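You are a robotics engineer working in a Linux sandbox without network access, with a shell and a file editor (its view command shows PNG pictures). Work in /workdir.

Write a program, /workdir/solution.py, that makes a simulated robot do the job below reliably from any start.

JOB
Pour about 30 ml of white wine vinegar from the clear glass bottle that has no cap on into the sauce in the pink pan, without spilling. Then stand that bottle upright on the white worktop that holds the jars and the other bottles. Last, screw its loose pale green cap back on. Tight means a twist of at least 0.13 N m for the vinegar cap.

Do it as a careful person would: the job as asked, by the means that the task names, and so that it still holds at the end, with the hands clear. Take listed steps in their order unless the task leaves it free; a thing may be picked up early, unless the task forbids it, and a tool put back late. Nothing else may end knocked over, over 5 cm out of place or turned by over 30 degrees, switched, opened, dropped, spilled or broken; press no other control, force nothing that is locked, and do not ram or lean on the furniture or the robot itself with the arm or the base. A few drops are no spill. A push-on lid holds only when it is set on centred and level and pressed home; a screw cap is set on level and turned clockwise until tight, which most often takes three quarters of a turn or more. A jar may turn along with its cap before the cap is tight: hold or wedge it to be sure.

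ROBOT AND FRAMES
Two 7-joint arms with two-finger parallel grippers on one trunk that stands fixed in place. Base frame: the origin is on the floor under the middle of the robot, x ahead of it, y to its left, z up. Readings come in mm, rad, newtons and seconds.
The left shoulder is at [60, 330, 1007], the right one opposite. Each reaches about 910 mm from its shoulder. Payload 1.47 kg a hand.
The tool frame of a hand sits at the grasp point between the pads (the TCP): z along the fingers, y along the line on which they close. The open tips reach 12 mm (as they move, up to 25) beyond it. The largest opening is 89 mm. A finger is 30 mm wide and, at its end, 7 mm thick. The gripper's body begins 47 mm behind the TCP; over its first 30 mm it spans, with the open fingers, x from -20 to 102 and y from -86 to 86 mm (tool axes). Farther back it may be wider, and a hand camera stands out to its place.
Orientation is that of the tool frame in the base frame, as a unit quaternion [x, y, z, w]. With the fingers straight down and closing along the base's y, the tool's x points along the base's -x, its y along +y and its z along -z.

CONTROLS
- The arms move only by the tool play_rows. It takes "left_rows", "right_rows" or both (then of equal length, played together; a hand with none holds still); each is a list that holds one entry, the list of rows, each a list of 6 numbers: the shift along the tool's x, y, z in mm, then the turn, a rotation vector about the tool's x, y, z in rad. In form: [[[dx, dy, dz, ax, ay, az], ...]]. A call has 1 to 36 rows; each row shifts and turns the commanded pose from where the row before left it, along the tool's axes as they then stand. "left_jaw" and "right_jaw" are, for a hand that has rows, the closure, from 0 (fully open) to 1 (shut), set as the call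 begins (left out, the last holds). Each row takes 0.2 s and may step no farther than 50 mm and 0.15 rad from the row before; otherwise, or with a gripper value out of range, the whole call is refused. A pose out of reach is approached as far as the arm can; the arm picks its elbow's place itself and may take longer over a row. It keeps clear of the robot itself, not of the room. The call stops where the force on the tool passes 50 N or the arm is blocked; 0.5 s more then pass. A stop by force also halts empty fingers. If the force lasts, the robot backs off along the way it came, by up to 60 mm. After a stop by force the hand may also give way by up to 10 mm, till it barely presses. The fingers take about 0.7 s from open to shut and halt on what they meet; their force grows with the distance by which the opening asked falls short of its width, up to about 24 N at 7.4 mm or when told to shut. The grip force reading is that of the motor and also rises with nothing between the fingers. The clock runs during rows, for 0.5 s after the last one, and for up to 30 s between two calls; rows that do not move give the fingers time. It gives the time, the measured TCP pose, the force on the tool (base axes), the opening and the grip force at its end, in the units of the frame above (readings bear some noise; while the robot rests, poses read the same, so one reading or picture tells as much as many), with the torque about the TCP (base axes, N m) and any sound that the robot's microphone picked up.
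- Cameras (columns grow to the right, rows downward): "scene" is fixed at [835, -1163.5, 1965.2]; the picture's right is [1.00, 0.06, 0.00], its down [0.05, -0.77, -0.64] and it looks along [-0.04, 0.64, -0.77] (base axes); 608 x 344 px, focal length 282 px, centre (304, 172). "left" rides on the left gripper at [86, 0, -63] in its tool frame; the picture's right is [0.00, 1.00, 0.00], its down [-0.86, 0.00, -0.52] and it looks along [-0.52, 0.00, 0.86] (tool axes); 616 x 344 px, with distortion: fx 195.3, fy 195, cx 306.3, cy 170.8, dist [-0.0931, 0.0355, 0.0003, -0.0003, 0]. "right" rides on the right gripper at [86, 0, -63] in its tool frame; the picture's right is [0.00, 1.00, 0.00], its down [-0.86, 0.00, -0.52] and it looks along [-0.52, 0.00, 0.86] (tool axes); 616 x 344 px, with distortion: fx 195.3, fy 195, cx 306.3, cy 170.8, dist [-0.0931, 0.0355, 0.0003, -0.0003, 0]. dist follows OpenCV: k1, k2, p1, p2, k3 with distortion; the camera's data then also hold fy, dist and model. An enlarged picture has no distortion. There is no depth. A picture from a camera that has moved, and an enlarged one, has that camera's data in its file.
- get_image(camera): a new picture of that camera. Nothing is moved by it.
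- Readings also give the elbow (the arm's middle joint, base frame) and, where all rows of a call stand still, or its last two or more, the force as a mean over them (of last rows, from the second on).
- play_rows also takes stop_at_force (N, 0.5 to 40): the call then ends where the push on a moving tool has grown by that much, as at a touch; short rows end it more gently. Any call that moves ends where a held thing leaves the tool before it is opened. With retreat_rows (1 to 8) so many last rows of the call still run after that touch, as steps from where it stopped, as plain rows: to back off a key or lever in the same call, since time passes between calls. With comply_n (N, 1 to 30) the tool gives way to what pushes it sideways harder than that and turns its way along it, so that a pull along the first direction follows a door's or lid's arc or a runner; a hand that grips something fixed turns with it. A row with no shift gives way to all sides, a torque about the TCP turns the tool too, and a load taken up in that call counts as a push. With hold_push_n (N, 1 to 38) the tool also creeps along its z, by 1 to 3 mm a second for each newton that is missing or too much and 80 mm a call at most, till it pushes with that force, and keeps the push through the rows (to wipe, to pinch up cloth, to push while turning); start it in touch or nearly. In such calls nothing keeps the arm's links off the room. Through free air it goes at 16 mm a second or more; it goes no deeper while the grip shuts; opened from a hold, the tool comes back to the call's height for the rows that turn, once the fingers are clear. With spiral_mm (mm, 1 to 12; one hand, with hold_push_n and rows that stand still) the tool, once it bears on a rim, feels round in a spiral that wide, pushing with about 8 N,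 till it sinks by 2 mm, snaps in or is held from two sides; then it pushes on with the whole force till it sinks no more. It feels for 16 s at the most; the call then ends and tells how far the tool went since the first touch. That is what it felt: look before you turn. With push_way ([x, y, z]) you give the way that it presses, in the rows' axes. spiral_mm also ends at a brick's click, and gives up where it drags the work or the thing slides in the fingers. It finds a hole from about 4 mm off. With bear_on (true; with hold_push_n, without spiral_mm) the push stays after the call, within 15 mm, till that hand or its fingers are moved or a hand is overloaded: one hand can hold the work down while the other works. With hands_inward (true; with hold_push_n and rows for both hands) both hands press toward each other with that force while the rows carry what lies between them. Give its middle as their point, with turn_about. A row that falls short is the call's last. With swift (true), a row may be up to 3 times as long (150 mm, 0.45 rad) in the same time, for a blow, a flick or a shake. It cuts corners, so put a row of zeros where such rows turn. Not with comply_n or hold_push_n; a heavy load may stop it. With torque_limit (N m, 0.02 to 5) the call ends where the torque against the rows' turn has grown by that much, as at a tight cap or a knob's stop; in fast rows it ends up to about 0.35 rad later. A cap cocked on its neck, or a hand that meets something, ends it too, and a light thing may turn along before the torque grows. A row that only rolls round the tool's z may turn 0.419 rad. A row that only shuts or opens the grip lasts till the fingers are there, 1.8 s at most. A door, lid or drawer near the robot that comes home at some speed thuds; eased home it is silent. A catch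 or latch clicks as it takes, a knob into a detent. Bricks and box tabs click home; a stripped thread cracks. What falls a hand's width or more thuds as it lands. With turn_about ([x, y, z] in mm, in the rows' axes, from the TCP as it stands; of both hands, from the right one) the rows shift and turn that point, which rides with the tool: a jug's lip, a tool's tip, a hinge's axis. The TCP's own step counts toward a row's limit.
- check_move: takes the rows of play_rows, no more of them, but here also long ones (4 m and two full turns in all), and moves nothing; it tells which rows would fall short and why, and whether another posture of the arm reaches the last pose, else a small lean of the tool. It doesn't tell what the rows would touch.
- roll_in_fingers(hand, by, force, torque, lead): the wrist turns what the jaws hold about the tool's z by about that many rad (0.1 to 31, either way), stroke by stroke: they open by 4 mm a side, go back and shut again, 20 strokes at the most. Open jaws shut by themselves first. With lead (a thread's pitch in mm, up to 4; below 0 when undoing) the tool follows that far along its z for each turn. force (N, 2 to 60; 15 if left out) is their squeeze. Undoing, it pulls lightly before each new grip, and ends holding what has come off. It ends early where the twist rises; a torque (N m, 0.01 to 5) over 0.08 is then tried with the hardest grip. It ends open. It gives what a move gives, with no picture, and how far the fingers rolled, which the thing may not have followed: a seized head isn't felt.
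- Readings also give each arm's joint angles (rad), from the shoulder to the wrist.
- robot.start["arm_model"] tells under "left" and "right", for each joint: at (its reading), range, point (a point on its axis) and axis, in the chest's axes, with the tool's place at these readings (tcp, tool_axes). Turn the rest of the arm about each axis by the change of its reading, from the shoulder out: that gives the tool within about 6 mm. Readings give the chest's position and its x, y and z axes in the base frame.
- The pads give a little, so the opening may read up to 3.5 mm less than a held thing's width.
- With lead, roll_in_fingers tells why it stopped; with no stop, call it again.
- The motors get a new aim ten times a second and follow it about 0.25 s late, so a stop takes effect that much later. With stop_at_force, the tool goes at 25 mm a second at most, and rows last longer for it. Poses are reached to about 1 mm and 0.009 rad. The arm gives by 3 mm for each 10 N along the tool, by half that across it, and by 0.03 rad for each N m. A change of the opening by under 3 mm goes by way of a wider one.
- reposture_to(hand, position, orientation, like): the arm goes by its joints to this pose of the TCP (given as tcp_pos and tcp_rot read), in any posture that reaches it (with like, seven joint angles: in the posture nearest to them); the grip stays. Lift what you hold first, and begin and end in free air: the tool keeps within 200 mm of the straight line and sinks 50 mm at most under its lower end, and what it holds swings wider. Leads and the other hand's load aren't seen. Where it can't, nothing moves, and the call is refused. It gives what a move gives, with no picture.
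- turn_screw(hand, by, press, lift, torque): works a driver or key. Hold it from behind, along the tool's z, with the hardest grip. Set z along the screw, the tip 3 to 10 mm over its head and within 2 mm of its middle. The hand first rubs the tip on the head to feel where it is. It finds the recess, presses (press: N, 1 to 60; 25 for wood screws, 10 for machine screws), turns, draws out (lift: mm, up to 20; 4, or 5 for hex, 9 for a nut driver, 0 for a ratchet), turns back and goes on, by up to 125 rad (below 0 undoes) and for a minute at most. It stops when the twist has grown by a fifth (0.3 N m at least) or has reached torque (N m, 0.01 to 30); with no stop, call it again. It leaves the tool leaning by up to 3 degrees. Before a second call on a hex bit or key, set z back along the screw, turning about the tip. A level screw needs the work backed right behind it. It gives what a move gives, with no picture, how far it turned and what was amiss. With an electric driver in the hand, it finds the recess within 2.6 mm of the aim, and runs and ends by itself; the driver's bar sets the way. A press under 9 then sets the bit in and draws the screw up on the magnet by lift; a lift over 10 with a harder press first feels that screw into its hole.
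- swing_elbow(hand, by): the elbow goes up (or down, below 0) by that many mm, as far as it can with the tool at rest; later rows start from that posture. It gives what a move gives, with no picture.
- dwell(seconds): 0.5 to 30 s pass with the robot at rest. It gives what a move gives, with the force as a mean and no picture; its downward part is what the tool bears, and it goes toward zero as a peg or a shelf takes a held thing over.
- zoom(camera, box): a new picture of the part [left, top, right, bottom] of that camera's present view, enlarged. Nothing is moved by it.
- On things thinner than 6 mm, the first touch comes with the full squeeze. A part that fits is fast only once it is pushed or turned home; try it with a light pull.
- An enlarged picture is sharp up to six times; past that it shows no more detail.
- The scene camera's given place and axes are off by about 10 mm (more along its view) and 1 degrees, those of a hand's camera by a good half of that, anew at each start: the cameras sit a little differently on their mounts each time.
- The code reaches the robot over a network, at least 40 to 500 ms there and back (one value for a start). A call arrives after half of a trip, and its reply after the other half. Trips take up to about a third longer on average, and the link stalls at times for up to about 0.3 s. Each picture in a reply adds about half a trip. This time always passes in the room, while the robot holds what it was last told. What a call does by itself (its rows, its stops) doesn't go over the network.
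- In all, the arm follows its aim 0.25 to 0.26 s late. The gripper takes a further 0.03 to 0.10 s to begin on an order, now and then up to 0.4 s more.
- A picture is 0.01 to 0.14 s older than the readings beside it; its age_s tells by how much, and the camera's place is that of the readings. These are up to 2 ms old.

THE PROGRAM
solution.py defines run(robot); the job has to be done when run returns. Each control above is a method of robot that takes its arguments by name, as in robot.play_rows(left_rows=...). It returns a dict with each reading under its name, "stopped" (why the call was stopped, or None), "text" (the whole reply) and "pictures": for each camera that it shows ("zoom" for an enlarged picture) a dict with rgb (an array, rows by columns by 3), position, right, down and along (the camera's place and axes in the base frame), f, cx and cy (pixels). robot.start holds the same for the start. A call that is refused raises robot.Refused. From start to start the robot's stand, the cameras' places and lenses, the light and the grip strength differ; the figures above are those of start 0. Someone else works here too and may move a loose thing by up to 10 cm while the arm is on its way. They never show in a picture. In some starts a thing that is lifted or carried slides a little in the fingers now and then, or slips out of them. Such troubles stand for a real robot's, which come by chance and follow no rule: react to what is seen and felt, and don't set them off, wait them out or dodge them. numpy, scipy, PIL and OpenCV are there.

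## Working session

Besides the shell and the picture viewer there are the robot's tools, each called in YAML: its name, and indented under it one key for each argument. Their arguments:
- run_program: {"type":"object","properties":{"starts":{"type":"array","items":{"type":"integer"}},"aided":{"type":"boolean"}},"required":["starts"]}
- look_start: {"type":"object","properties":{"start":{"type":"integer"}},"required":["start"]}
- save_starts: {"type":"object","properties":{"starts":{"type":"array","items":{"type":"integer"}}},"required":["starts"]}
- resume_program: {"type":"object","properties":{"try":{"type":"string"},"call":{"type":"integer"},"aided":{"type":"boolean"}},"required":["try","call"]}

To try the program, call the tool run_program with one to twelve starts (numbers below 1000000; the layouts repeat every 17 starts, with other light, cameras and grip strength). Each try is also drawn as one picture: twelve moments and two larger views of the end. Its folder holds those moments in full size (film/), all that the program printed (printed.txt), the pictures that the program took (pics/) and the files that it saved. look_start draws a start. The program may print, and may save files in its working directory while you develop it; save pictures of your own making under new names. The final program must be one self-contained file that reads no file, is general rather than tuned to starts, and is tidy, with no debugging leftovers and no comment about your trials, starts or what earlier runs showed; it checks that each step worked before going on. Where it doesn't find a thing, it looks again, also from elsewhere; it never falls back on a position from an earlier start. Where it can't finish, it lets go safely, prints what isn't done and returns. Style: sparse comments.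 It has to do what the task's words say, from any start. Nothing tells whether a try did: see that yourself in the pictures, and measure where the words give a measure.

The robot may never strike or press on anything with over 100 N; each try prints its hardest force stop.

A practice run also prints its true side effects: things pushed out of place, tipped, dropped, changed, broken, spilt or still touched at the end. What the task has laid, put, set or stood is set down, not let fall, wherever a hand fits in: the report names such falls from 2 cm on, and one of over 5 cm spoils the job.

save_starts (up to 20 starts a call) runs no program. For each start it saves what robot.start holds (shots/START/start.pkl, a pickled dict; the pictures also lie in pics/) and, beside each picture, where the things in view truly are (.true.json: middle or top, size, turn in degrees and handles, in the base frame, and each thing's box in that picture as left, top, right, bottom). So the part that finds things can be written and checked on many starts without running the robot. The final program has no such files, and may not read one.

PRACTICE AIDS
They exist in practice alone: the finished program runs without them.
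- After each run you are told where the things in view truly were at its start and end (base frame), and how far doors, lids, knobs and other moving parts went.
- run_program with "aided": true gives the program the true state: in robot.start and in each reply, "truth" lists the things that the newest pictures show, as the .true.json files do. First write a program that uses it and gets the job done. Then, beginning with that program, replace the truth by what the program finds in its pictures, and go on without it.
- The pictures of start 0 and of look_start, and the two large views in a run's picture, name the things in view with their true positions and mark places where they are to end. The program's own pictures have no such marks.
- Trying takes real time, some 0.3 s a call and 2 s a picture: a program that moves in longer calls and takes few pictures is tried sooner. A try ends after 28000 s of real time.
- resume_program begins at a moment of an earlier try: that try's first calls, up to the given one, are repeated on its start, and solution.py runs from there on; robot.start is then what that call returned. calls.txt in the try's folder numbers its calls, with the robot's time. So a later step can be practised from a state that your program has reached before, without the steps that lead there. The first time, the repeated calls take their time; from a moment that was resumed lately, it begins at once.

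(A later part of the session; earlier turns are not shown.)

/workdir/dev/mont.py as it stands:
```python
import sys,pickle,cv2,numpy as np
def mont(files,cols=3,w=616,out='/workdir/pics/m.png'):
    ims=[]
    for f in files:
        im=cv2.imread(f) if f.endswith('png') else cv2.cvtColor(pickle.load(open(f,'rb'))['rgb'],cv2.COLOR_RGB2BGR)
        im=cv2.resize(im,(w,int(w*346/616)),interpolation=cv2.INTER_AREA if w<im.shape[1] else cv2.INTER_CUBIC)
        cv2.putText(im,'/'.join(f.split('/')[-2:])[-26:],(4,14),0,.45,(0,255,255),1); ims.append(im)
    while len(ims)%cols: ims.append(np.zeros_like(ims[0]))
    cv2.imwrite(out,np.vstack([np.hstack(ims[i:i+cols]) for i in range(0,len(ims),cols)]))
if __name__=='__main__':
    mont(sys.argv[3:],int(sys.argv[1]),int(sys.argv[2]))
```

run_program:
  starts: [4,8,9]
  aided: true

```text
start 4: the program ran to its end; ended at 43 s after 23 calls; force stops 0; side effects: vinegar is still touched; picture: runs/009_start4/film.png
truly, at the start (base frame, mm): vinegar bottle middle [392.0, 172.0, 998.0], turned -59.0 degrees; saute pan middle [567.0, 317.0, 950.0], turned -139.0 degrees; second worktop top [788.0, -433.0, 910.0], turned -90.0 degrees; garlic powder lid middle [630.0, -155.0, 1002.0], turned -102.0 degrees; vinegar cap middle [530.0, -50.0, 918.0], turned -90.0 degrees; ground ginger lid middle [660.0, -75.0, 1016.0], turned -82.0 degrees; teaspoon measure middle [534.0, -209.0, 913.0], turned -78.0 degrees; measuring spoon middle [481.0, 389.0, 918.0], turned -55.0 degrees; garlic powder jar middle [630.0, -155.0, 958.0], turned -102.0 degrees; ground ginger jar middle [660.0, -75.0, 965.0], turned -82.0 degrees; rear right burner knob middle [371.0, 195.0, 838.0], turned to 0.0 degrees (shut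 0.0, open 160.0); garlic bulb middle [630.0, -255.0, 936.0], turned -90.0 degrees; maple syrup cap middle [775.0, -100.0, 1088.0], turned -80.0 degrees; front right burner knob middle [371.0, 90.0, 838.0], turned to 0.0 degrees (shut 0.0, open 160.0); tablespoon measure middle [520.0, -348.0, 914.0], turned -85.0 degrees; chilli paste middle [635.0, 246.0, 925.0]
truly, at the end (base frame, mm): vinegar bottle middle [394.0, 176.0, 1032.0], turned -63.0 degrees; saute pan middle [567.0, 317.0, 950.0], turned -139.0 degrees; second worktop top [788.0, -433.0, 910.0], turned -90.0 degrees; rear right burner knob middle [371.0, 195.0, 838.0], turned to 0.0 degrees (shut 0.0, open 160.0); front right burner knob middle [371.0, 90.0, 838.0], turned to 0.0 degrees (shut 0.0, open 160.0); garlic powder lid middle [630.0, -155.0, 1002.0], turned -102.0 degrees; teaspoon measure middle [534.0, -209.0, 913.0], turned -78.0 degrees; measuring spoon middle [481.0, 389.0, 918.0], turned -55.0 degrees; tablespoon measure middle [520.0, -348.0, 914.0], turned -85.0 degrees; chilli paste middle [635.0, 246.0, 925.0]; garlic powder jar middle [630.0, -155.0, 958.0], turned -102.0 degrees; vinegar cap middle [530.0, -50.0, 918.0], turned -90.0 degrees; garlic bulb middle [630.0, -255.0, 936.0], turned -90.0 degrees; ground ginger lid middle [660.0, -75.0, 1016.0], turned -82.0 degrees; ground ginger jar middle [660.0, -75.0, 965.0], turned -82.0 degrees; measuring jug middle [740.0, -320.0, 982.0], turned -110.0 degrees
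truly, parts that move: rear right burner knob turns from 0 (shut) to 160 (open) degrees: 0 at the start, 0 to 0 on the way, 0 at the end; front right burner knob turns from 0 (shut) to 160 (open) degrees: 0 at the start, 0 to 0 on the way, 0 at the end; oven knob turns from 0 (shut) to 240 (open) degrees: 0 at the start, 0 to 0 on the way, 0 at the end
.py", line 509, in work
    self.take_bottle()
    ~~~~~~~~~~~~~~~~^^
  File "solution.py", line 545, in take_bottle
    self.check_bottle()
    ~~~~~~~~~~~~~~~~~^^
  File "solution.py", line 565, in check_bottle
    raise Setback("the bottle has slipped")
<run_path>.Setback: the bottle has slipped

start 8: the program ran to its end; ended at 298 s after 94 calls; force stops 0; side effects: none; picture: runs/009_start8/film.png
truly, at the start (base frame, mm): vinegar bottle middle [442.0, 122.0, 998.0], turned -59.0 degrees; saute pan middle [617.0, 267.0, 950.0], turned -139.0 degrees; second worktop top [838.0, -483.0, 910.0], turned -90.0 degrees; vinegar cap middle [580.0, -100.0, 918.0], turned -90.0 degrees; garlic powder lid middle [680.0, -205.0, 1002.0], turned -102.0 degrees; ground ginger lid middle [710.0, -125.0, 1016.0], turned -82.0 degrees; teaspoon measure middle [584.0, -259.0, 913.0], turned -78.0 degrees; front right burner knob middle [421.0, 40.0, 838.0], turned to 0.0 degrees (shut 0.0, open 160.0); garlic powder jar middle [680.0, -205.0, 958.0], turned -102.0 degrees; ground ginger jar middle [710.0, -125.0, 965.0], turned -82.0 degrees
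truly, at the end (base frame, mm): vinegar bottle middle [614.0, -151.0, 993.0], turned -100.0 degrees; saute pan middle [617.0, 267.0, 950.0], turned -139.0 degrees; second worktop top [838.0, -483.0, 910.0], turned -90.0 degrees; vinegar cap middle [614.0, -151.0, 1071.0], turned -99.0 degrees; teaspoon measure middle [584.0, -259.0, 913.0], turned -78.0 degrees; garlic powder lid middle [680.0, -205.0, 1002.0], turned -102.0 degrees; garlic powder jar middle [680.0, -205.0, 958.0], turned -102.0 degrees; ground ginger lid middle [710.0, -125.0, 1016.0], turned -82.0 degrees; ground ginger jar middle [710.0, -125.0, 965.0], turned -82.0 degrees; garlic bulb middle [680.0, -305.0, 936.0], turned -90.0 degrees; tablespoon measure middle [570.0, -398.0, 914.0], turned -85.0 degrees; front right burner knob middle [421.0, 40.0, 838.0], turned to 0.0 degrees (shut 0.0, open 160.0); maple syrup bottle middle [825.0, -150.0, 1001.0], turned -80.0 degrees; maple syrup cap middle [825.0, -150.0, 1088.0], turned -80.0 degrees; measuring jug middle [790.0, -370.0, 982.0], turned -110.0 degrees; second top drawer middle [776.0, -268.0, 788.0], slid to 0.0 (shut 0.0, open 475.0)
truly, parts that move: front right burner knob turns from 0 (shut) to 160 (open) degrees: 0 at the start, 0 to 0 on the way, 0 at the end; rear right burner knob turns from 0 (shut) to 160 (open) degrees: 0 at the start, 0 to 0 on the way, 0 at the end; oven knob turns from 0 (shut) to 240 (open) degrees: 0 at the start, 0 to 0 on the way, 0 at the end; second top drawer slides from 0 (shut) to 475 (open) mm: 0 at the start, 0 to 0 on the way, 0 at the end
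poured about 30 ml

start 9: the program ran to its end; ended at 216 s after 49 calls; force stops 0; side effects: vinegar is still touched; picture: runs/009_start9/film.png
truly, at the start (base frame, mm): vinegar bottle middle [442.0, 172.0, 998.0], turned -59.0 degrees; saute pan middle [617.0, 317.0, 950.0], turned -139.0 degrees; second worktop top [838.0, -433.0, 910.0], turned -90.0 degrees; vinegar cap middle [580.0, -50.0, 918.0], turned -90.0 degrees; garlic powder lid middle [680.0, -155.0, 1002.0], turned -102.0 degrees; ground ginger lid middle [710.0, -75.0, 1016.0], turned -82.0 degrees; teaspoon measure middle [584.0, -209.0, 913.0], turned -78.0 degrees; garlic powder jar middle [680.0, -155.0, 958.0], turned -102.0 degrees; front right burner knob middle [421.0, 90.0, 838.0], turned to 0.0 degrees (shut 0.0, open 160.0); ground ginger jar middle [710.0, -75.0, 965.0], turned -82.0 degrees; garlic bulb middle [680.0, -255.0, 936.0], turned -90.0 degrees; tablespoon measure middle [570.0, -348.0, 914.0], turned -85.0 degrees; rear right burner knob middle [421.0, 195.0, 838.0], turned to 0.0 degrees (shut 0.0, open 160.0)
truly, at the end (base frame, mm): vinegar bottle middle [664.0, 271.0, 1126.0], turned -70.0 degrees; saute pan middle [617.0, 317.0, 950.0], turned -139.0 degrees; second worktop top [838.0, -433.0, 910.0], turned -90.0 degrees; vinegar cap middle [580.0, -50.0, 918.0], turned -90.0 degrees; ground ginger lid middle [710.0, -75.0, 1016.0], turned -82.0 degrees; ground ginger jar middle [710.0, -75.0, 965.0], turned -82.0 degrees; garlic powder lid middle [680.0, -155.0, 1002.0], turned -102.0 degrees; chilli paste middle [685.0, 246.0, 925.0]; garlic powder jar middle [680.0, -155.0, 958.0], turned -102.0 degrees; teaspoon measure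 middle [584.0, -209.0, 913.0], turned -78.0 degrees; measuring spoon middle [531.0, 389.0, 918.0], turned -55.0 degrees; maple syrup cap middle [825.0, -100.0, 1088.0], turned -80.0 degrees; maple syrup bottle middle [825.0, -100.0, 1001.0], turned -80.0 degrees; garlic bulb middle [680.0, -255.0, 936.0], turned -90.0 degrees; front right burner knob middle [421.0, 90.0, 838.0], turned to 0.0 degrees (shut 0.0, open 160.0); cast iron pot middle [701.0, 556.0, 973.0], turned 10.0 degrees
truly, parts that move: front right burner knob turns from 0 (shut) to 160 (open) degrees: 0 at the start, 0 to 0 on the way, 0 at the end; rear right burner knob turns from 0 (shut) to 160 (open) degrees: 0 at the start, 0 to 0 on the way, 0 at the end; oven knob turns from 0 (shut) to 240 (open) degrees: 0 at the start, 0 to 0 on the way, 0 at the end
poured about 34 ml
ed(min(int(count) + 1, 36))])
                 ^^^^^^^^^^^^^^^^^^^^^^^^^^^^^^^^^^^^^^^^^^^^
  File "solution.py", line 368, in follow
    raise Setback(f"the {self.name} hand fell {short:.0f} mm short ({stopped or 'out of reach'})")
<run_path>.Setback: the right hand fell 26 mm short (out of reach)
```

```bash
cd /workdir; cat runs/009_start8/log.txt | cut -c1-230
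```

```text
1 2.1 move r [ 430.9 -251.3 1180.8]  88.6 [ 0.5 -0.3 -0.2  1.7 -0.1  1.7 -2.9]  
2 pic 1 take_bottle>survey_stove>find>scan>view
3 pic 2 take_bottle>survey_stove>find>scan>inspect>view
      open vinegar bottle [434.6 112.5 918.8] sup 0.78 tool [-148.1  -30.9  362.4] err [-7.4 -9.5  3.8] tilt 0
4 6.8 take_bottle>survey_stove>find>move l [ 471.1  199.4 1220.1]  88.8 [ 0.7 -0.2 -0.2  1.6 -0.2  1.6 -2.4]  
5 pic 3 take_bottle>survey_stove>find>scan>view
6 pic 4 take_bottle>survey_stove>find>scan>inspect>view
      pan [685.1 184.7 978.6] sup 0.94 tool [-128.8  -85.6  283.6] err [ 0.1 -9.3 -7.4] tilt 0
7 9.1 take_bottle>survey_stove>survey>move l [ 435.1  112.7 1153.8]  88.8 [ 0.8 -0.1 -0.2  1.6 -0.   1.6 -2.5]  
8 pic 5 take_bottle>survey_stove>survey>track>inspect>view
      open vinegar bottle [441.8 113.8 913.7] sup 0.72 tool [ -4.8   0.1 240.2] err [-0.2 -8.2 -1.3] tilt 0
9 14.5 take_bottle>survey_stove>survey>move l [ 436.7   71.4 1141.5]  88.8 [ 0.9  0.3 -0.1  1.2 -0.4  2.1 -0.8]  
10 pic 6 take_bottle>survey_stove>survey>track>inspect>view
      open vinegar bottle [449.3 123.1 913.7] sup 0.68 tool [ 70.5 -16.8 222.4] err [ 7.3  1.1 -1.3] tilt 0
11 20.0 take_bottle>survey_stove>survey>move l [ 434.8  112.  1153.9]  88.8 [ 0.7 -0.1 -0.2  1.6 -0.   1.6  0.6]  
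12 pic 7 take_bottle>survey_stove>survey>track>inspect>view
      open vinegar bottle [440.6 130.2 912.8] sup 0.66 tool [  7.7 -18.6 241. ] err [-1.4  8.2 -2.2] tilt 0
   SURVEY [441.3 122.  915.6] err [-0.7  0.   0.6] tilt 0 [  6.9  -1.   -2.7 -13.4   7.4  -1. ]
13 24.0 take_bottle>move l [ 349.6   45.5 1174.7]  88.8 [ 0.9 -0.2 -0.1  1.6 -0.   1.7  0.9]  
14 26.6 take_bottle>reposture l [ 356.4   52.3 1073.4]  88.8 [ 2.5  0.3 -1.2  2.2 -1.1  1.7  2.3]  
15 pic 8 take_bottle>approach_bottle>track>inspect>view
      open vinegar bottle [438.5 119.7 917.2] sup 0.82 tool [-156.1    0.3  106.5] err [-3.5 -2.3  2.2] tilt 0
16 29.4 take_bottle>approach_bottle>move l [365.3  58.9 984.8]  88.8 [ 2.3  0.5 -1.   2.2 -1.   1.5  2.4]  
17 pic 9 take_bottle>approach_bottle>track>inspect>view
      open vinegar bottle [438.4 118.7 913.4] sup 0.78 tool [-71.7   0.3  94.2] err [-3.6 -3.3 -1.6] tilt 0
18 31.7 take_bottle>approach_bottle>move l [399.3  88.3 980.5]  88.8 [ 2.3  0.5 -1.1  2.3 -1.   1.4  2.4]  
19 pic 10 take_bottle>approach_bottle>track>inspect>view
      open vinegar bottle [440.3 120.3 913.7] sup 0.82 tool [-66.6   0.9  52.3] err [-1.7 -1.7 -1.3] tilt 0
20 34.3 take_bottle>approach_bottle>move l [440.2 118.5 982.9]  88.8 [ 2.2  0.5 -1.2  2.3 -1.2  1.3  2.4]  
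21 35.1 take_bottle>approach_bottle>move>move l [440.1 119.3 981.5]  88.8 [ 2.2  0.5 -1.2  2.4 -1.2  1.3  2.5]  
22 36.9 take_bottle>set_jaw l [440.7 120.7 981.9]  52.0 [ 2.2  0.5 -1.2  2.4 -1.2  1.3  2.5]  
23 39.1 take_bottle>move l [ 441.6  122.  1106.8]  52.0 [ 2.5 -0.2 -1.3  2.3 -1.5  2.   2.3]  
24 pic 11 take_bottle>check_bottle>inspect>view
      open vinegar bottle [ 444.1  124.1 1039.9] sup 0.71 tool [-66.9   0.    3.4] err [ 1.3  1.2 -0.1] tilt 0
25 43.4 pour>move l [ 664.3  217.1 1109.7] tilt 0.16 52.0 [ 2.3 -0.5 -1.7  2.1 -2.2  1.5  2.1]  
26 45.6 pour>move r [ 489.3  -58.9 1187.8] tilt 0.29 88.6 [ 0.5 -0.  -0.2  1.5  0.4  1.5 -2.8]  
27 pic 12 pour>check_pan>inspect>view
      pan [663.8 198.5 984.7] sup 0.51 tool [-175.   143.7  294.4] err [-21.2   4.5  -1.3] tilt 0
28 pic 13 pour>check_bottle>inspect>view
      open vinegar bottle [ 667.5  218.9 1042.7] sup 0.69 tool [-67.1   0.3   3.9] err [ 1.9  0.8 -0.3] tilt 0
29 51.6 pour>tilt_to l [ 614.7  303.8 1082.4] tilt 0.29 52.0 [ 1.6 -0.3 -1.2  2.4 -2.2  1.3  0.9]  
30 pic 14 pour>check_bottle>inspect>view
      open vinegar bottle [ 585.2  363.4 1067.6] sup 0.76 tool [-68.    0.2   3.6] err [ 0.   1.8 -0.6] tilt 78
31 82.9 pour>weigh l [ 614.7  303.8 1081.9] tilt 77.65 52.0 [ 1.6 -0.3 -1.2  2.4 -2.2  1.3  0.9] [0.04, 0.02, -3.02] 
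32 113.5 pour>weigh l [ 614.7  303.7 1081.9] tilt 77.58 52.0 [ 1.6 -0.3 -1.2  2.4 -2.2  1.3  0.9] [0.01, -0.01, -2.98] 
33 117.9 pour>tilt_to l [ 616.1  304.1 1072. ] tilt 77.58 52.0 [ 1.6 -0.3 -1.2  2.4 -2.2  1.3  0.7]  
34 119.0 pour>tilt_to l [ 614.8  303.7 1071.9] tilt 91.42 52.0 [ 1.6 -0.3 -1.2  2.4 -2.2  1.3  0.7]  
35 149.6 pour>weigh l [ 614.9  303.8 1072. ] tilt 91.72 52.0 [ 1.6 -0.3 -1.2  2.4 -2.2  1.3  0.7] [-0.01, -0.02, -2.84] 
36 150.8 pour>tilt_to l [ 614.7  304.4 1074.1] tilt 91.73 52.0 [ 1.6 -0.3 -1.2  2.4 -2.2  1.3  0.7]  
37 151.9 pour>tilt_to l [ 615.6  303.1 1074. ] tilt 92.58 52.0 [ 1.6 -0.3 -1.2  2.4 -2.2  1.2  0.7]  
38 182.5 pour>weigh l [ 615.5  303.4 1073.9] tilt 92.88 52.0 [ 1.6 -0.3 -1.2  2.4 -2.2  1.2  0.7] [0.03, 0.0, -2.7] 
39 188.2 pour>tilt_to l [ 663.9  219.2 1110.2] tilt 92.88 52.0 [ 2.3 -0.5 -1.7  2.1 -2.2  1.5  2.1]  
40 pic 15 take_cap>find>scan>view
41 pic 16 take_cap>find>scan>inspect>view
      pale green cap [581.  -89.8 898.1] sup 1.11 tool [ -91.6 -152.8  248.2] err [  1.   10.2 -11.9] tilt 0
42 196.2 take_cap>survey>move r [ 580.   -89.  1048.6]  88.6 [ 0.5  0.3 -0.1  1.4  0.   1.4  0.3]  
43 pic 17 take_cap>survey>track>inspect>view
      pale green cap [ 579.6 -102.6  895.9] sup 1.09 tool [ -1.7  13.5 152.7] err [ -0.4  -2.6 -14.1] tilt 0
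44 pic 18 take_cap>survey>view
45 200.9 take_cap>survey>move r [ 580.1  -39.9 1026.6]  88.6 [ 0.6  0.7  0.   0.9 -0.4  1.8 -1. ]  
46 pic 19 take_cap>survey>track>inspect>view
      pale green cap [ 582.8 -106.4  898.1] sup 1.10 tool [ -6.8   0.2 144.6] err [  2.8  -6.4 -11.9] tilt 0
47 pic 20 take_cap>survey>view
48 205.8 take_cap>survey>move r [ 581.3  -89.7 1048.6]  88.6 [ 0.2  0.4  0.2  1.4 -0.1  1.4 -2.6]  
49 pic 21 take_cap>survey>track>inspect>view
      pale green cap [581.3 -97.3 896.4] sup 1.11 tool [  0.1  -7.  152.3] err [  1.3   2.7 -13.6] tilt 0
50 pic 22 take_cap>survey>view
51 207.8 take_cap>survey>move r [580.4 -89.5 974. ]  88.6 [ 0.2  0.4  0.3  1.6 -0.1  1.2 -2.6]  
52 pic 23 take_cap>survey>track>inspect>view
      pale green cap [581.3 -97.6 896.8] sup 1.10 tool [-1.2 -8.4 77.2] err [  1.3   2.4 -13.2] tilt 0
53 pic 24 take_cap>survey>view
   SURVEY [580.2 -99.9 910.5] err [0.2 0.1 0.5] tilt 0 [ -1.7   5.7 -12.3  -4.   -3.8  -1.4]
54 210.4 take_cap>set_jaw r [580.3 -89.6 973.5]  51.9 [ 0.2  0.4  0.3  1.6 -0.1  1.2 -2.6]  
55 211.5 take_cap>move r [ 580.5 -100.1  958.5]  51.9 [ 0.2  0.4  0.2  1.6 -0.1  1.2 -2.6]  
56 pic 25 take_cap>track>inspect>view
      pale green cap [580.2 -99.7 910.8] sup 1.10 tool [ 0.4  0.6 47.7] err [0.2 0.3 0.8] tilt 0
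57 213.3 take_cap>move r [579.7 -99.5 943.4]  51.9 [ 0.2  0.4  0.2  1.7 -0.1  1.1 -2.6]  
58 215.4 take_cap>touch_down r [579.5 -99.4 932.5]  51.9 [ 0.2  0.4  0.2  1.7 -0.1  1.1 -2.6]  ["stopped in row 7 (right hand): the force on the tool changed by as much as was asked; the commanded pose now lies on the row's line, 
59 216.2 take_cap>move r [579.6 -99.4 937.9]  51.9 [ 0.2  0.4  0.3  1.7 -0.1  1.1 -2.6]  
60 217.4 take_cap>set_jaw r [579.5 -99.5 937.6]  35.3 [ 0.2  0.4  0.3  1.7 -0.1  1.1 -2.6]  
61 220.1 take_cap>move r [ 580.   -99.1 1126.1]  35.3 [ 0.2  0.4  0.3  1.1 -0.1  1.7 -2.6]  
62 pic 26 take_cap>check_cap>inspect>view
      pale green cap [ 580.5  -98.7 1099.6] sup 0.90 tool [-0.5  0.3 26.5] err [-0.5  0.3  0.6] tilt 0
63 225.0 stand_bottle>move r [ 605.5 -341.8 1125.9]  35.3 [ 0.   0.3 -0.   1.2  0.   1.6 -1.5]  
64 pic 27 stand_bottle>check_cap>inspect>view
      pale green cap [ 605.6 -341.5 1099.5] sup 0.84 tool [ 0.4  0.2 26.4] err [0.7 1.5 0.5] tilt 1
65 228.7 stand_bottle>move l [ 572.3  -23.1 1118.6]  52.0 [ 3.  -0.6 -1.8  2.  -2.1  1.7  2. ]  
66 232.0 stand_bottle>reposture l [ 612.9 -151.6 1109.9]  52.0 [ 1.6  0.7 -0.9  1.5 -1.4  0.7  2.1]  
67 pic 28 stand_bottle>check_bottle>inspect>view
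      open vinegar bottle [ 617.1 -151.5 1042.8] sup 0.65 tool [-67.1   0.4   4.3] err [ 2.2 -0.7 -0.2] tilt 0
68 235.8 stand_bottle>move l [ 611.4 -154.1 1000.9]  52.0 [ 1.6  0.9 -0.9  1.6 -1.4  0.8  2.3]  
69 236.7 stand_bottle>move>move l [ 612.6 -152.2 1001.7]  52.0 [ 1.6  0.9 -0.9  1.6 -1.4  0.7  2.3]  
70 pic 29 stand_bottle>check_bottle>inspect>view
      open vinegar bottle [ 616.7 -151.4  935.3] sup 0.66 tool [-66.4  -0.1   4.2] err [ 2.8  0.1 -0.7] tilt 0
71 241.0 stand_bottle>touch_down l [ 613.1 -151.4  976.9]  52.0 [ 1.6  0.9 -0.9  1.6 -1.5  0.7  2.4]  ["stopped in row 13 (left hand): the force on the tool changed by as much as was asked; the commanded pose now lies on the row's
72 242.0 stand_bottle>set_jaw l [ 613.1 -151.5  977. ]  66.3 [ 1.6  0.9 -0.9  1.6 -1.5  0.7  2.4]  
73 pic 30 stand_bottle>track>inspect>view
      open vinegar bottle [ 616.6 -151.6  909.2] sup 0.78 tool [-67.8   0.6   3.6] err [ 1.6 -0.6 -0.8] tilt 0
74 244.1 stand_bottle>move l [ 616.3 -151.5  977.9]  66.3 [ 1.6  0.9 -0.9  1.5 -1.5  0.7  2.4]  
75 245.6 stand_bottle>set_jaw l [ 616.4 -151.4  977.9]  51.8 [ 1.6  0.9 -0.9  1.5 -1.5  0.7  2.4]  
76 pic 31 stand_bottle>check_bottle>inspect>view
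      open vinegar bottle [ 617.3 -152.4  909.2] sup 0.73 tool [-68.7   0.9   0.5] err [ 0.9 -1.3 -0.8] tilt 0
77 248.6 screw_cap>move r [ 613.  -186.4 1119.6]  35.3 [ 0.2  0.4  0.1  1.1 -0.   1.7 -1.2]  
78 pic 32 screw_cap>check_cap>inspect>view
      pale green cap [ 613.2 -186.2 1093.1] sup 0.90 tool [ 0.3  0.2 26.5] err [0.2 0.9 1.1] tilt 1
79 pic 33 screw_cap>inspect>view
      open vinegar bottle [ 615.8 -149.7  913.5] sup 0.58 tool [ 37.4  -1.2 206. ] err [-0.2  1.3  3.5] tilt 0
80 251.9 screw_cap>move r [ 615.4 -149.1 1119. ]  35.3 [ 0.3  0.5  0.1  1.  -0.   1.7 -1.1]  
81 pic 34 screw_cap>check_cap>inspect>view
      pale green cap [ 615.5 -148.7 1092.8] sup 0.91 tool [ 0.2  0.1 26.2] err [0.5 1.2 0.8] tilt 1
82 253.6 screw_cap>move r [ 614.7 -150.5 1108.3]  35.3 [ 0.3  0.4  0.1  1.1 -0.   1.6 -1.1]  
83 254.4 screw_cap>move>move r [ 616.2 -150.5 1107.2]  35.3 [ 0.3  0.4  0.1  1.  -0.   1.7 -1.1]  
84 256.7 screw_cap>touch_down r [ 616.3 -150.1 1093.2]  35.3 [ 0.3  0.4  0.1  1.1 -0.   1.6 -1.1]  ["stopped in row 8 (right hand): the force on the tool changed by as much as was asked; the commanded pose now lies on the row's li
85 257.7 screw_cap>set_jaw r [ 616.7 -149.  1093.1]  44.7 [ 0.3  0.4  0.1  1.1 -0.   1.6 -1.1]  
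86 258.6 screw_cap>move r [ 616.3 -150.5 1094. ]  44.7 [ 0.3  0.4  0.1  1.1 -0.   1.6 -1.1]  
87 259.4 screw_cap>move>move r [ 615.2 -149.1 1093.5]  44.7 [ 0.3  0.4  0.1  1.1 -0.   1.6 -1.1]  
88 286.1 screw_cap r [ 614.9 -151.1 1090.8]  53.6 [ 0.3  0.4  0.1  1.1 -0.   1.6 -0.4]  ['fingers rolled: 4.52', 'strokes: 4', 'stopped: the twist at the wrist rose to the torque asked for']
89 287.1 withdraw>set_jaw r [ 614.9 -151.1 1090.8]  62.5 [ 0.3  0.4  0.1  1.1 -0.   1.6 -0.4]  
90 288.6 withdraw>move r [ 615.7 -151.2 1126.1]  62.5 [ 0.3  0.5  0.1  1.  -0.   1.7 -0.4]  
91 294.6 withdraw>move r [ 429.4 -250.1 1179.6]  62.5 [ 0.2 -0.3  0.   1.7  0.   1.7 -2.9]  
92 295.8 withdraw>set_jaw l [ 616.6 -151.2  977.9]  88.7 [ 1.6  0.9 -0.9  1.5 -1.5  0.7  2.4]  
93 297.9 withdraw>move l [ 537.2 -158.1  991.9]  88.7 [ 1.8  0.8 -0.9  1.7 -1.4  0.9  2.4]  
94 pic 35 withdraw>view
dose [np.float64(77.64511052994281), np.float64(77.64511052994281), np.float64(91.7156202632883), np.float64(92.88191720923773)] [307.8 303.8 289.5 275.2]
```

```bash
cd /workdir; cat runs/009_start4/log.txt | cut -c1-230; echo; cat runs/009_start9/log.txt | cut -c1-230
```

```text
1 2.2 move r [ 430.1 -250.1 1179.9]  88.7 [ 0.5 -0.3 -0.2  1.7 -0.1  1.7 -2.9]  
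2 pic 1 take_bottle>survey_stove>find>scan>view
3 pic 2 take_bottle>survey_stove>find>scan>inspect>view
      open vinegar bottle [388.7 177.6 927.7] sup 0.77 tool [-87.7 -72.7 292.6] err [-3.3  5.6 12.7] tilt 0
4 7.2 take_bottle>survey_stove>find>move l [ 470.3  200.4 1220.9]  88.6 [ 1.3 -0.3 -0.7  1.6 -0.4  1.6 -2.2]  
5 pic 3 take_bottle>survey_stove>find>scan>view
6 pic 4 take_bottle>survey_stove>find>scan>inspect>view
      pan [629.3 246.4 987.2] sup 0.96 tool [-99.8 -11.6 268.1] err [-5.7  2.4  1.2] tilt 0
7 9.8 take_bottle>survey_stove>survey>move l [ 388.2  176.2 1162. ]  88.6 [ 1.4 -0.5 -0.6  1.8 -0.3  1.7 -2.2]  
8 pic 5 take_bottle>survey_stove>survey>track>inspect>view
      open vinegar bottle [391.6 174.  925.5] sup 0.71 tool [ -1.1  -2.1 236.6] err [-0.4  2.  10.5] tilt 0
9 15.5 take_bottle>survey_stove>survey>move l [ 396.   137.4 1150.4]  88.6 [ 1.1  0.1 -0.4  1.5 -0.3  2.  -0.8]  
10 pic 6 take_bottle>survey_stove>survey>track>inspect>view
      open vinegar bottle [392.4 166.  924.6] sup 0.81 tool [ 88.   -2.7 210. ] err [ 0.4 -6.   9.6] tilt 0
11 21.7 take_bottle>survey_stove>survey>move l [ 389.5  177.3 1163.2]  88.6 [ 1.  -0.4 -0.4  1.8 -0.2  1.7  0.8]  
12 pic 7 take_bottle>survey_stove>survey>track>inspect>view
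      open vinegar bottle [393.9 171.1 925.4] sup 0.71 tool [  4.2   7.4 237.7] err [ 1.9 -0.9 10.4] tilt 0
   SURVEY [392.8 172.6 916.2] err [0.8 0.6 1.2] tilt 0 [ -1.7  -7.4   7.4 -19.2   0.5   3. ]
13 25.9 take_bottle>move l [ 304.6   91.  1173. ]  88.6 [ 1.1 -0.4 -0.2  1.8 -0.1  1.7  1. ]  
14 28.6 take_bottle>reposture l [ 311.5   97.6 1074. ]  88.6 [ 2.5  0.  -1.   2.3 -1.1  2.   2.4]  
15 pic 8 take_bottle>approach_bottle>track>inspect>view
      open vinegar bottle [392.5 171.6 916. ] sup 0.66 tool [-157.4    0.4  110.6] err [ 0.5 -0.4  1. ] tilt 0
16 32.0 take_bottle>approach_bottle>move l [324.4 107.4 984.9]  88.6 [ 2.4  0.3 -1.   2.4 -1.   1.7  2.5]  
17 pic 9 take_bottle>approach_bottle>track>inspect>view
      open vinegar bottle [390.7 170.4 912.9] sup 0.79 tool [-72.4  -1.   91.2] err [-1.3 -1.6 -2.1] tilt 0
18 34.6 take_bottle>approach_bottle>move l [353.1 137.9 979.8]  88.6 [ 2.3  0.3 -1.1  2.4 -1.1  1.6  2.5]  
19 pic 10 take_bottle>approach_bottle>track>inspect>view
      open vinegar bottle [392.1 171.8 913.1] sup 0.88 tool [-66.8   1.7  51.5] err [ 0.1 -0.2 -1.9] tilt 0
20 37.3 take_bottle>approach_bottle>move l [392.3 170.4 981.6]  88.6 [ 2.3  0.2 -1.1  2.5 -1.2  1.6  2.6]  
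21 38.3 take_bottle>approach_bottle>move>move l [391.9 172.3 980.8]  88.6 [ 2.3  0.2 -1.1  2.5 -1.2  1.6  2.6]  
22 40.2 take_bottle>set_jaw l [391.9 172.2 980.8]  51.4 [ 2.3  0.2 -1.1  2.5 -1.2  1.6  2.6]  
23 42.6 take_bottle>move l [ 391.3  171.1 1106.2]  32.2 [ 2.3 -0.4 -0.9  2.4 -1.5  2.2  2.3]  
Traceback (most recent call last):
  File "solution.py", line 773, in run
    try: job.work()
         ~~~~~~~~^^
  File "solution.py", line 509, in work
    self.take_bottle()
    ~~~~~~~~~~~~~~~~^^
  File "solution.py", line 545, in take_bottle
    self.check_bottle()
    ~~~~~~~~~~~~~~~~~^^
  File "solution.py", line 565, in check_bottle
    raise Setback("the bottle has slipped")
<run_path>.Setback: the bottle has slipped

dose [] []

1 2.2 move r [ 430.3 -250.  1180.6]  88.7 [ 0.4 -0.3 -0.2  1.7 -0.   1.7 -2.9]  
2 pic 1 take_bottle>survey_stove>find>scan>view
3 pic 2 take_bottle>survey_stove>find>scan>inspect>view
      open vinegar bottle NONE
4 pic 3 take_bottle>survey_stove>find>scan>inspect>view
      open vinegar bottle NONE
5 pic 4 take_bottle>survey_stove>find>scan>inspect>view
      open vinegar bottle NONE
6 8.9 take_bottle>survey_stove>find>move l [ 471.5  200.1 1219.6]  88.9 [ 0.8 -0.2 -0.3  1.6 -0.3  1.6 -2.3]  
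7 pic 5 take_bottle>survey_stove>find>scan>view
8 pic 6 take_bottle>survey_stove>find>scan>inspect>view
      open vinegar bottle [439.7 179.1 917.2] sup 0.74 tool [112.7 -10.1 283. ] err [-2.3  7.1  2.2] tilt 0
9 13.3 take_bottle>survey_stove>find>move l [ 469.7  199.9 1220.9]  88.9 [ 0.8 -0.2 -0.3  1.6 -0.3  1.6 -2.3]  
10 pic 7 take_bottle>survey_stove>find>scan>view
11 pic 8 take_bottle>survey_stove>find>scan>inspect>view
      pan [677.8 254.  978.7] sup 0.92 tool [-141.4  -20.9  290.7] err [-7.2 10.  -7.3] tilt 0
12 16.2 take_bottle>survey_stove>survey>move l [ 438.5  178.5 1152. ]  88.9 [ 0.8 -0.2 -0.3  1.7 -0.1  1.6 -2.5]  
13 pic 9 take_bottle>survey_stove>survey>track>inspect>view
      open vinegar bottle [438.9 178.7 916.8] sup 0.76 tool [ -0.9   0.5 235.2] err [-3.1  6.7  1.8] tilt 0
14 21.9 take_bottle>survey_stove>survey>move l [ 449.2  137.9 1141. ]  88.9 [ 0.8  0.2 -0.1  1.3 -0.3  2.  -0.8]  
15 pic 10 take_bottle>survey_stove>survey>track>inspect>view
      open vinegar bottle [436.5 170.9 915.1] sup 0.67 tool [ 82.    3.8 213.4] err [-5.5 -1.1  0.1] tilt 0
16 28.6 take_bottle>survey_stove>survey>move l [ 439.8  179.7 1151.7]  88.9 [ 0.7 -0.2 -0.3  1.7 -0.1  1.6  0.7]  
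17 pic 11 take_bottle>survey_stove>survey>track>inspect>view
      open vinegar bottle [445.8 167.7 916.8] sup 0.71 tool [  2.9  13.5 234.9] err [ 3.8 -4.3  1.8] tilt 0
   SURVEY [442.4 173.2 916. ] err [0.4 1.2 1. ] tilt 0 [ -5.6  -2.    0.6 -20.1  -3.6  -1.1]
18 32.8 take_bottle>move l [ 357.7   87.6 1174.2]  88.9 [ 0.8 -0.3 -0.1  1.7 -0.   1.7  0.9]  
19 35.7 take_bottle>reposture l [ 365.7   94.8 1074.1]  88.9 [ 2.5  0.2 -1.3  2.2 -1.1  1.8  2.3]  
20 pic 12 take_bottle>approach_bottle>track>inspect>view
      open vinegar bottle [443.1 173.  915. ] sup 0.69 tool [-159.     1.3  110.1] err [1.1 1.  0. ] tilt 0
21 39.1 take_bottle>approach_bottle>move l [377.9 105.2 982.5]  88.9 [ 2.3  0.5 -1.1  2.3 -0.9  1.5  2.4]  
22 pic 13 take_bottle>approach_bottle>track>inspect>view
      open vinegar bottle [439.5 170.9 913.3] sup 0.83 tool [-69.1  -1.9  90.1] err [-2.5 -1.1 -1.7] tilt 0
23 42.3 take_bottle>approach_bottle>move l [404.2 134.8 981.5]  88.9 [ 2.3  0.5 -1.2  2.4 -1.   1.5  2.4]  
24 pic 14 take_bottle>approach_bottle>track>inspect>view
      open vinegar bottle [440.8 172.4 913.5] sup 0.84 tool [-67.9  -0.3  52.7] err [-1.2  0.4 -1.5] tilt 0
25 45.2 take_bottle>approach_bottle>move l [440.5 172.6 982.4]  88.9 [ 2.2  0.4 -1.2  2.4 -1.2  1.4  2.5]  
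26 46.2 take_bottle>approach_bottle>move>move l [440.3 172.6 981.5]  88.9 [ 2.2  0.4 -1.2  2.4 -1.1  1.4  2.5]  
27 48.2 take_bottle>set_jaw l [440.4 171.8 981.3]  50.9 [ 2.2  0.4 -1.2  2.4 -1.1  1.4  2.5]  
28 50.6 take_bottle>move l [ 440.2  173.1 1106. ]  50.9 [ 2.8  0.4 -1.9  2.4 -1.2  1.4  2.2]  
29 pic 15 take_bottle>check_bottle>inspect>view
      open vinegar bottle [ 431.5  171.1 1040.8] sup 0.42 tool [-65.2  -5.2  -7.7] err [-10.   -2.8   0.8] tilt 0
30 55.4 pour>move l [ 672.   276.5 1108.5] tilt 0.34 50.9 [ 2.4 -0.2 -1.9  2.1 -2.   1.3  2.2]  
31 57.9 pour>move r [ 490.   -59.7 1188.7] tilt 0.41 88.7 [ 0.5 -0.  -0.1  1.5  0.4  1.5 -2.8]  
32 pic 16 pour>check_pan>inspect>view
      pan [683.2 248.2 985.9] sup 0.58 tool [-193.7  188.7  316.4] err [-1.8  4.2 -0.1] tilt 0
33 pic 17 pour>check_bottle>inspect>view
      open vinegar bottle [ 674.5  280.6 1043. ] sup 0.59 tool [-65.6  -1.6   4.8] err [2.  2.4 1. ] tilt 0
34 64.7 pour>tilt_to l [ 606.   351.5 1083.1] tilt 0.41 50.9 [ 2.2  0.3 -2.   2.4 -2.   0.8  1.2]  
35 pic 18 pour>check_bottle>inspect>view
      open vinegar bottle [ 572.9  407.6 1069.8] sup 0.60 tool [-66.3  -1.    4.7] err [2.1 1.9 1.6] tilt 78
36 96.4 pour>weigh l [ 606.1  351.2 1083.1] tilt 77.61 50.9 [ 2.2  0.3 -2.   2.4 -2.   0.8  1.2] [-0.01, 0.05, -3.05] 
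37 127.3 pour>weigh l [ 606.1  351.2 1083.1] tilt 77.61 50.9 [ 2.2  0.3 -2.   2.4 -2.   0.8  1.2] [0.03, -0.02, -2.99] 
38 131.9 pour>tilt_to l [ 605.4  352.5 1072.8] tilt 77.61 50.9 [ 2.1  0.3 -2.   2.4 -2.   0.8  1. ]  
39 162.8 pour>weigh l [ 605.4  352.6 1072.8] tilt 91.59 50.9 [ 2.1  0.3 -2.   2.4 -2.   0.8  1. ] [-0.05, 0.02, -2.82] 
40 164.2 pour>tilt_to l [ 605.2  351.8 1074.2] tilt 91.59 50.9 [ 2.1  0.3 -2.   2.4 -2.   0.8  1. ]  
41 165.6 pour>tilt_to l [ 604.   353.1 1075.4] tilt 92.03 50.9 [ 2.1  0.3 -2.   2.4 -2.   0.8  1. ]  
42 196.4 pour>weigh l [ 604.1  353.  1075.5] tilt 93.08 50.9 [ 2.1  0.3 -2.   2.4 -2.   0.8  1. ] [-0.03, 0.02, -2.7] 
43 202.3 pour>tilt_to l [ 662.5  269.7 1109.3] tilt 93.08 50.9 [ 2.3 -0.2 -1.9  2.1 -2.   1.3  2.2]  
44 pic 19 take_cap>find>scan>view
45 pic 20 take_cap>find>scan>inspect>view
      pale green cap [584.8 -45.8 911.5] sup 1.10 tool [ -93.9 -108.4  255.7] err [4.8 4.2 1.5] tilt 0
46 211.1 take_cap>survey>move r [ 584.5  -46.6 1062.4]  88.7 [ 0.6  0.4 -0.1  1.2  0.1  1.5  0.3]  
47 pic 21 take_cap>survey>track>inspect>view
      pale green cap [576.5 -53.6 910.3] sup 1.12 tool [ -9.4   5.4 152.1] err [-3.5 -3.6  0.3] tilt 0
48 pic 22 take_cap>survey>view
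49 215.5 take_cap>survey>move r [ 580.5  -19.8 1049.7]  88.7 [ 0.6  0.9 -0.   0.5 -0.1  2.  -0.4]  ['right hand out of reach, approached as far as the arm can: row 10 (row 10: the arm is stretched; short by 6.0 mm and 0.14 rad)']
Traceback (most recent call last):
  File "solution.py", line 773, in run
    try: job.work()
         ~~~~~~~~^^
  File "solution.py", line 511, in work
    self.take_cap()
    ~~~~~~~~~~~~~^^
  File "solution.py", line 632, in take_cap
    foot = right.survey(CAP, foot, [(150 * UP, down_axes(yaw - 170)), (20 * UP - 120 * aslant[:, 2], aslant),
  File "solution.py", line 771, in wrapped
    f=sur(self,thing,*a,**k); spy.say('   SURVEY',f,err(thing,f),self.mount*[1,1,1,1e3,1e3,1e3]); return f
  File "solution.py", line 453, in survey
    self.move(foot + offset, axes)
    ~~~~~~~~~^^^^^^^^^^^^^^^^^^^^^
  File "solution.py", line 376, in move
    self.follow([(start + part * (position - start), turn(part * rotation) @ start_axes)
    ~~~~~~~~~~~^^^^^^^^^^^^^^^^^^^^^^^^^^^^^^^^^^^^^^^^^^^^^^^^^^^^^^^^^^^^^^^^^^^^^^^^^
  File "solution.py", line 368, in follow
    raise Setback(f"the {self.name} hand fell {short:.0f} mm short ({stopped or 'out of reach'})")
<run_path>.Setback: the right hand fell 26 mm short (out of reach)

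dose [np.float64(77.61491443542296), np.float64(77.61491443542296), np.float64(91.59308623299596), np.float64(93.07637126115523)] [310.9 304.8 287.5 275.2]
```

View /workdir/runs/009_start8/film.png

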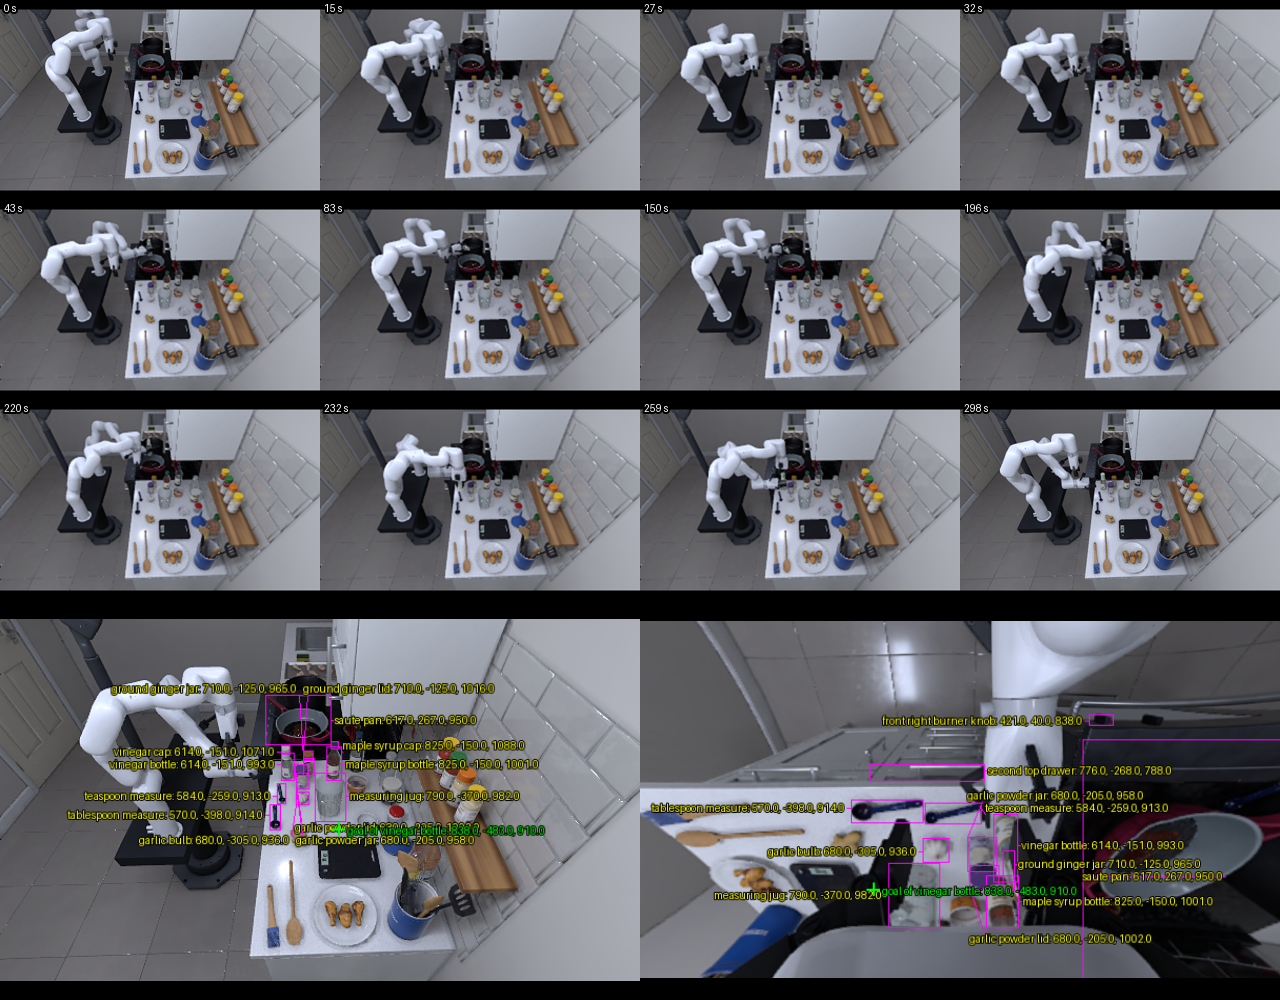

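```bash
cd /workdir; ls runs/009_start4 runs/009_start4/film runs/009_start4/pics; tail -5 runs/009_start4/calls.txt | cut -c1-400; cat runs/009_start4/printed.txt
```

```text
runs/009_start4:
calls.txt
film
film.png
log.txt
p01.pkl
p02.pkl
p03.pkl
p04.pkl
p05.pkl
p06.pkl
p07.pkl
p08.pkl
p09.pkl
p10.pkl
pics
printed.txt
solution.py

runs/009_start4/film:
00_0s.png
01_7s.png
02_7s.png
03_16s.png
04_22s.png
05_22s.png
06_29s.png
07_29s.png
08_35s.png
09_40s.png
10_40s.png
11_43s.png

runs/009_start4/pics:
000_left.json
000_left.png
000_right.json
000_right.png
000_scene.json
000_scene.png
002_zoom.json
002_zoom.png
003_zoom.json
003_zoom.png
006_zoom.json
006_zoom.png
007_zoom.json
007_zoom.png
009_zoom.json
009_zoom.png
012_zoom.json
012_zoom.png
015_zoom.json
015_zoom.png
019_zoom.json
019_zoom.png
021_zoom.json
021_zoom.png
024_zoom.json
024_zoom.png
19 34.9 s zoom
20 37.3 s play_rows
21 38.3 s play_rows
22 40.2 s play_rows
23 42.6 s play_rows
.py", line 509, in work
    self.take_bottle()
    ~~~~~~~~~~~~~~~~^^
  File "solution.py", line 545, in take_bottle
    self.check_bottle()
    ~~~~~~~~~~~~~~~~~^^
  File "solution.py", line 565, in check_bottle
    raise Setback("the bottle has slipped")
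<run_path>.Setback: the bottle has slipped
```

View /workdir/runs/009_start4/film.png

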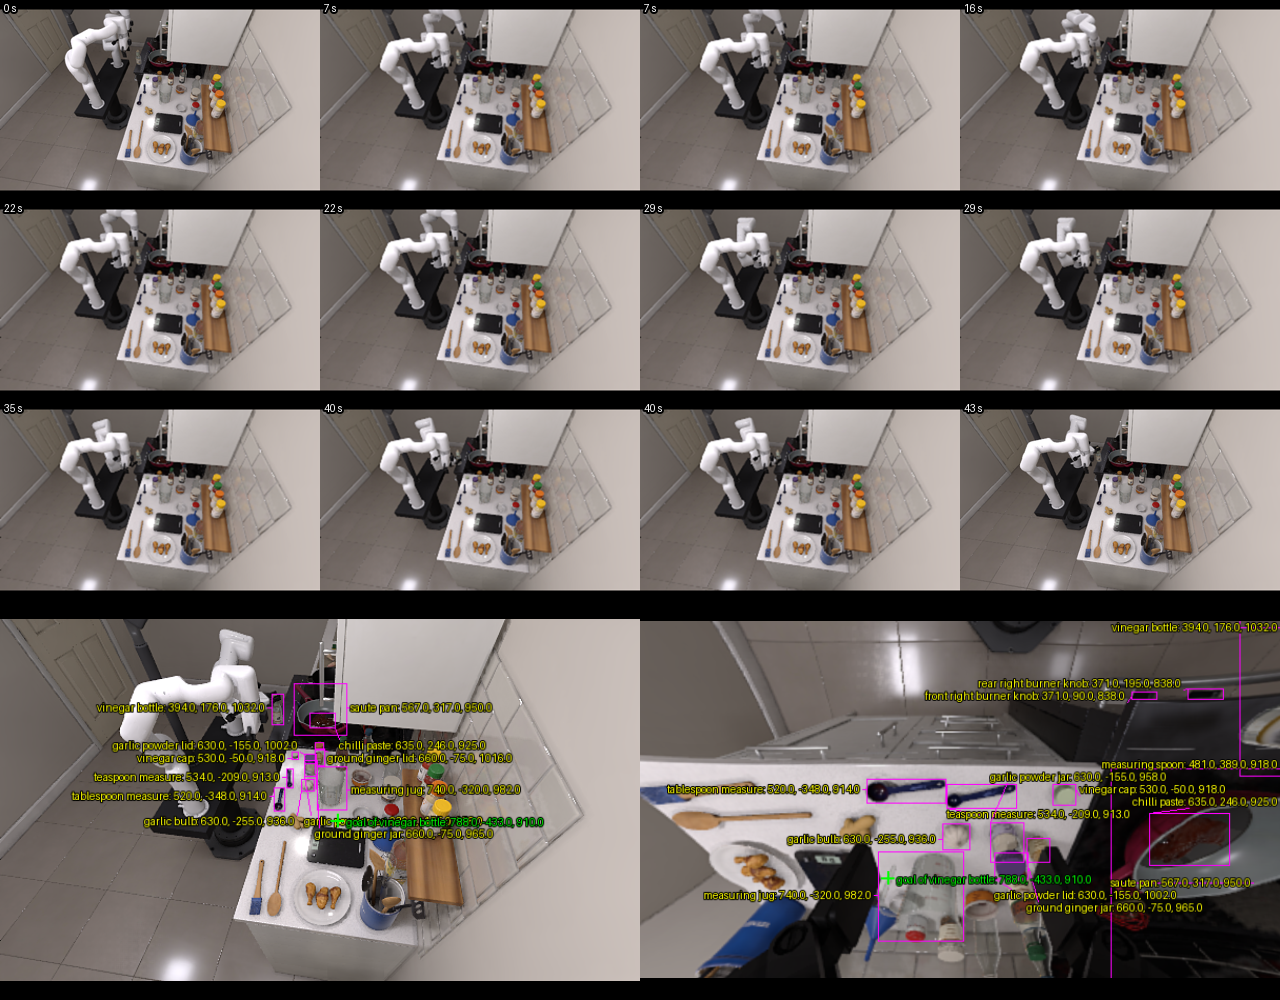

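```bash
cd /workdir; rm -f pics/m.png; python3 dev/mont.py 3 520 runs/009_start9/p15.pkl runs/009_start9/p17.pkl runs/009_start8/p11.pkl runs/009_start8/p12.pkl runs/009_start9/p16.pkl runs/009_start8/p04.pkl runs/009_start8/p33.pkl runs/009_start8/p34.pkl runs/009_start8/p35.pkl runs/009_start8/p18.pkl runs/009_start8/p20.pkl runs/009_start8/p22.pkl; python3 -c "
import pickle
for f in ['9/p15','9/p17','8/p35']:
    p=pickle.load(open('runs/009_start%s.pkl'%f,'rb')); print([t for t in p['truth'] if 'vinegar' in t['name']]); print(p['reading']['left_finger_force'],p['reading']['left_tcp_rot'])
"
```

```text
[{'name': 'vinegar bottle', 'centre': [441.0, 174.0, 1123.0], 'size': [53.0, 53.0, 166.0], 'yaw': -59.0, 'tilt': 0, 'foot_top_z': [1040.0, 1206.0]}, {'name': 'vinegar cap', 'centre': [580.0, -50.0, 918.0], 'size': [36.0, 36.0, 16.0], 'yaw': -90.0, 'tilt': 0, 'foot_top_z': [910.0, 926.0]}]
20.9 [0.65, 0.276, 0.653, -0.273]
[{'name': 'vinegar bottle', 'centre': [673.0, 278.0, 1125.0], 'size': [53.0, 53.0, 166.0], 'yaw': -70.0, 'tilt': 0, 'foot_top_z': [1042.0, 1209.0]}, {'name': 'vinegar cap', 'centre': [580.0, -50.0, 918.0], 'size': [36.0, 36.0, 16.0], 'yaw': -90.0, 'tilt': 0, 'foot_top_z': [910.0, 926.0]}]
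20.3 [0.677, 0.208, 0.673, -0.211]
[{'name': 'vinegar bottle', 'centre': [614.0, -151.0, 993.0], 'size': [53.0, 53.0, 166.0], 'yaw': -100.0, 'tilt': 0, 'foot_top_z': [910.0, 1076.0]}, {'name': 'vinegar cap', 'centre': [614.0, -151.0, 1071.0], 'size': [36.0, 36.0, 16.0], 'yaw': -99.0, 'tilt': 0, 'foot_top_z': [1062.0, 1079.0]}]
0.0 [0.705, 0.03, 0.708, -0.03]
```

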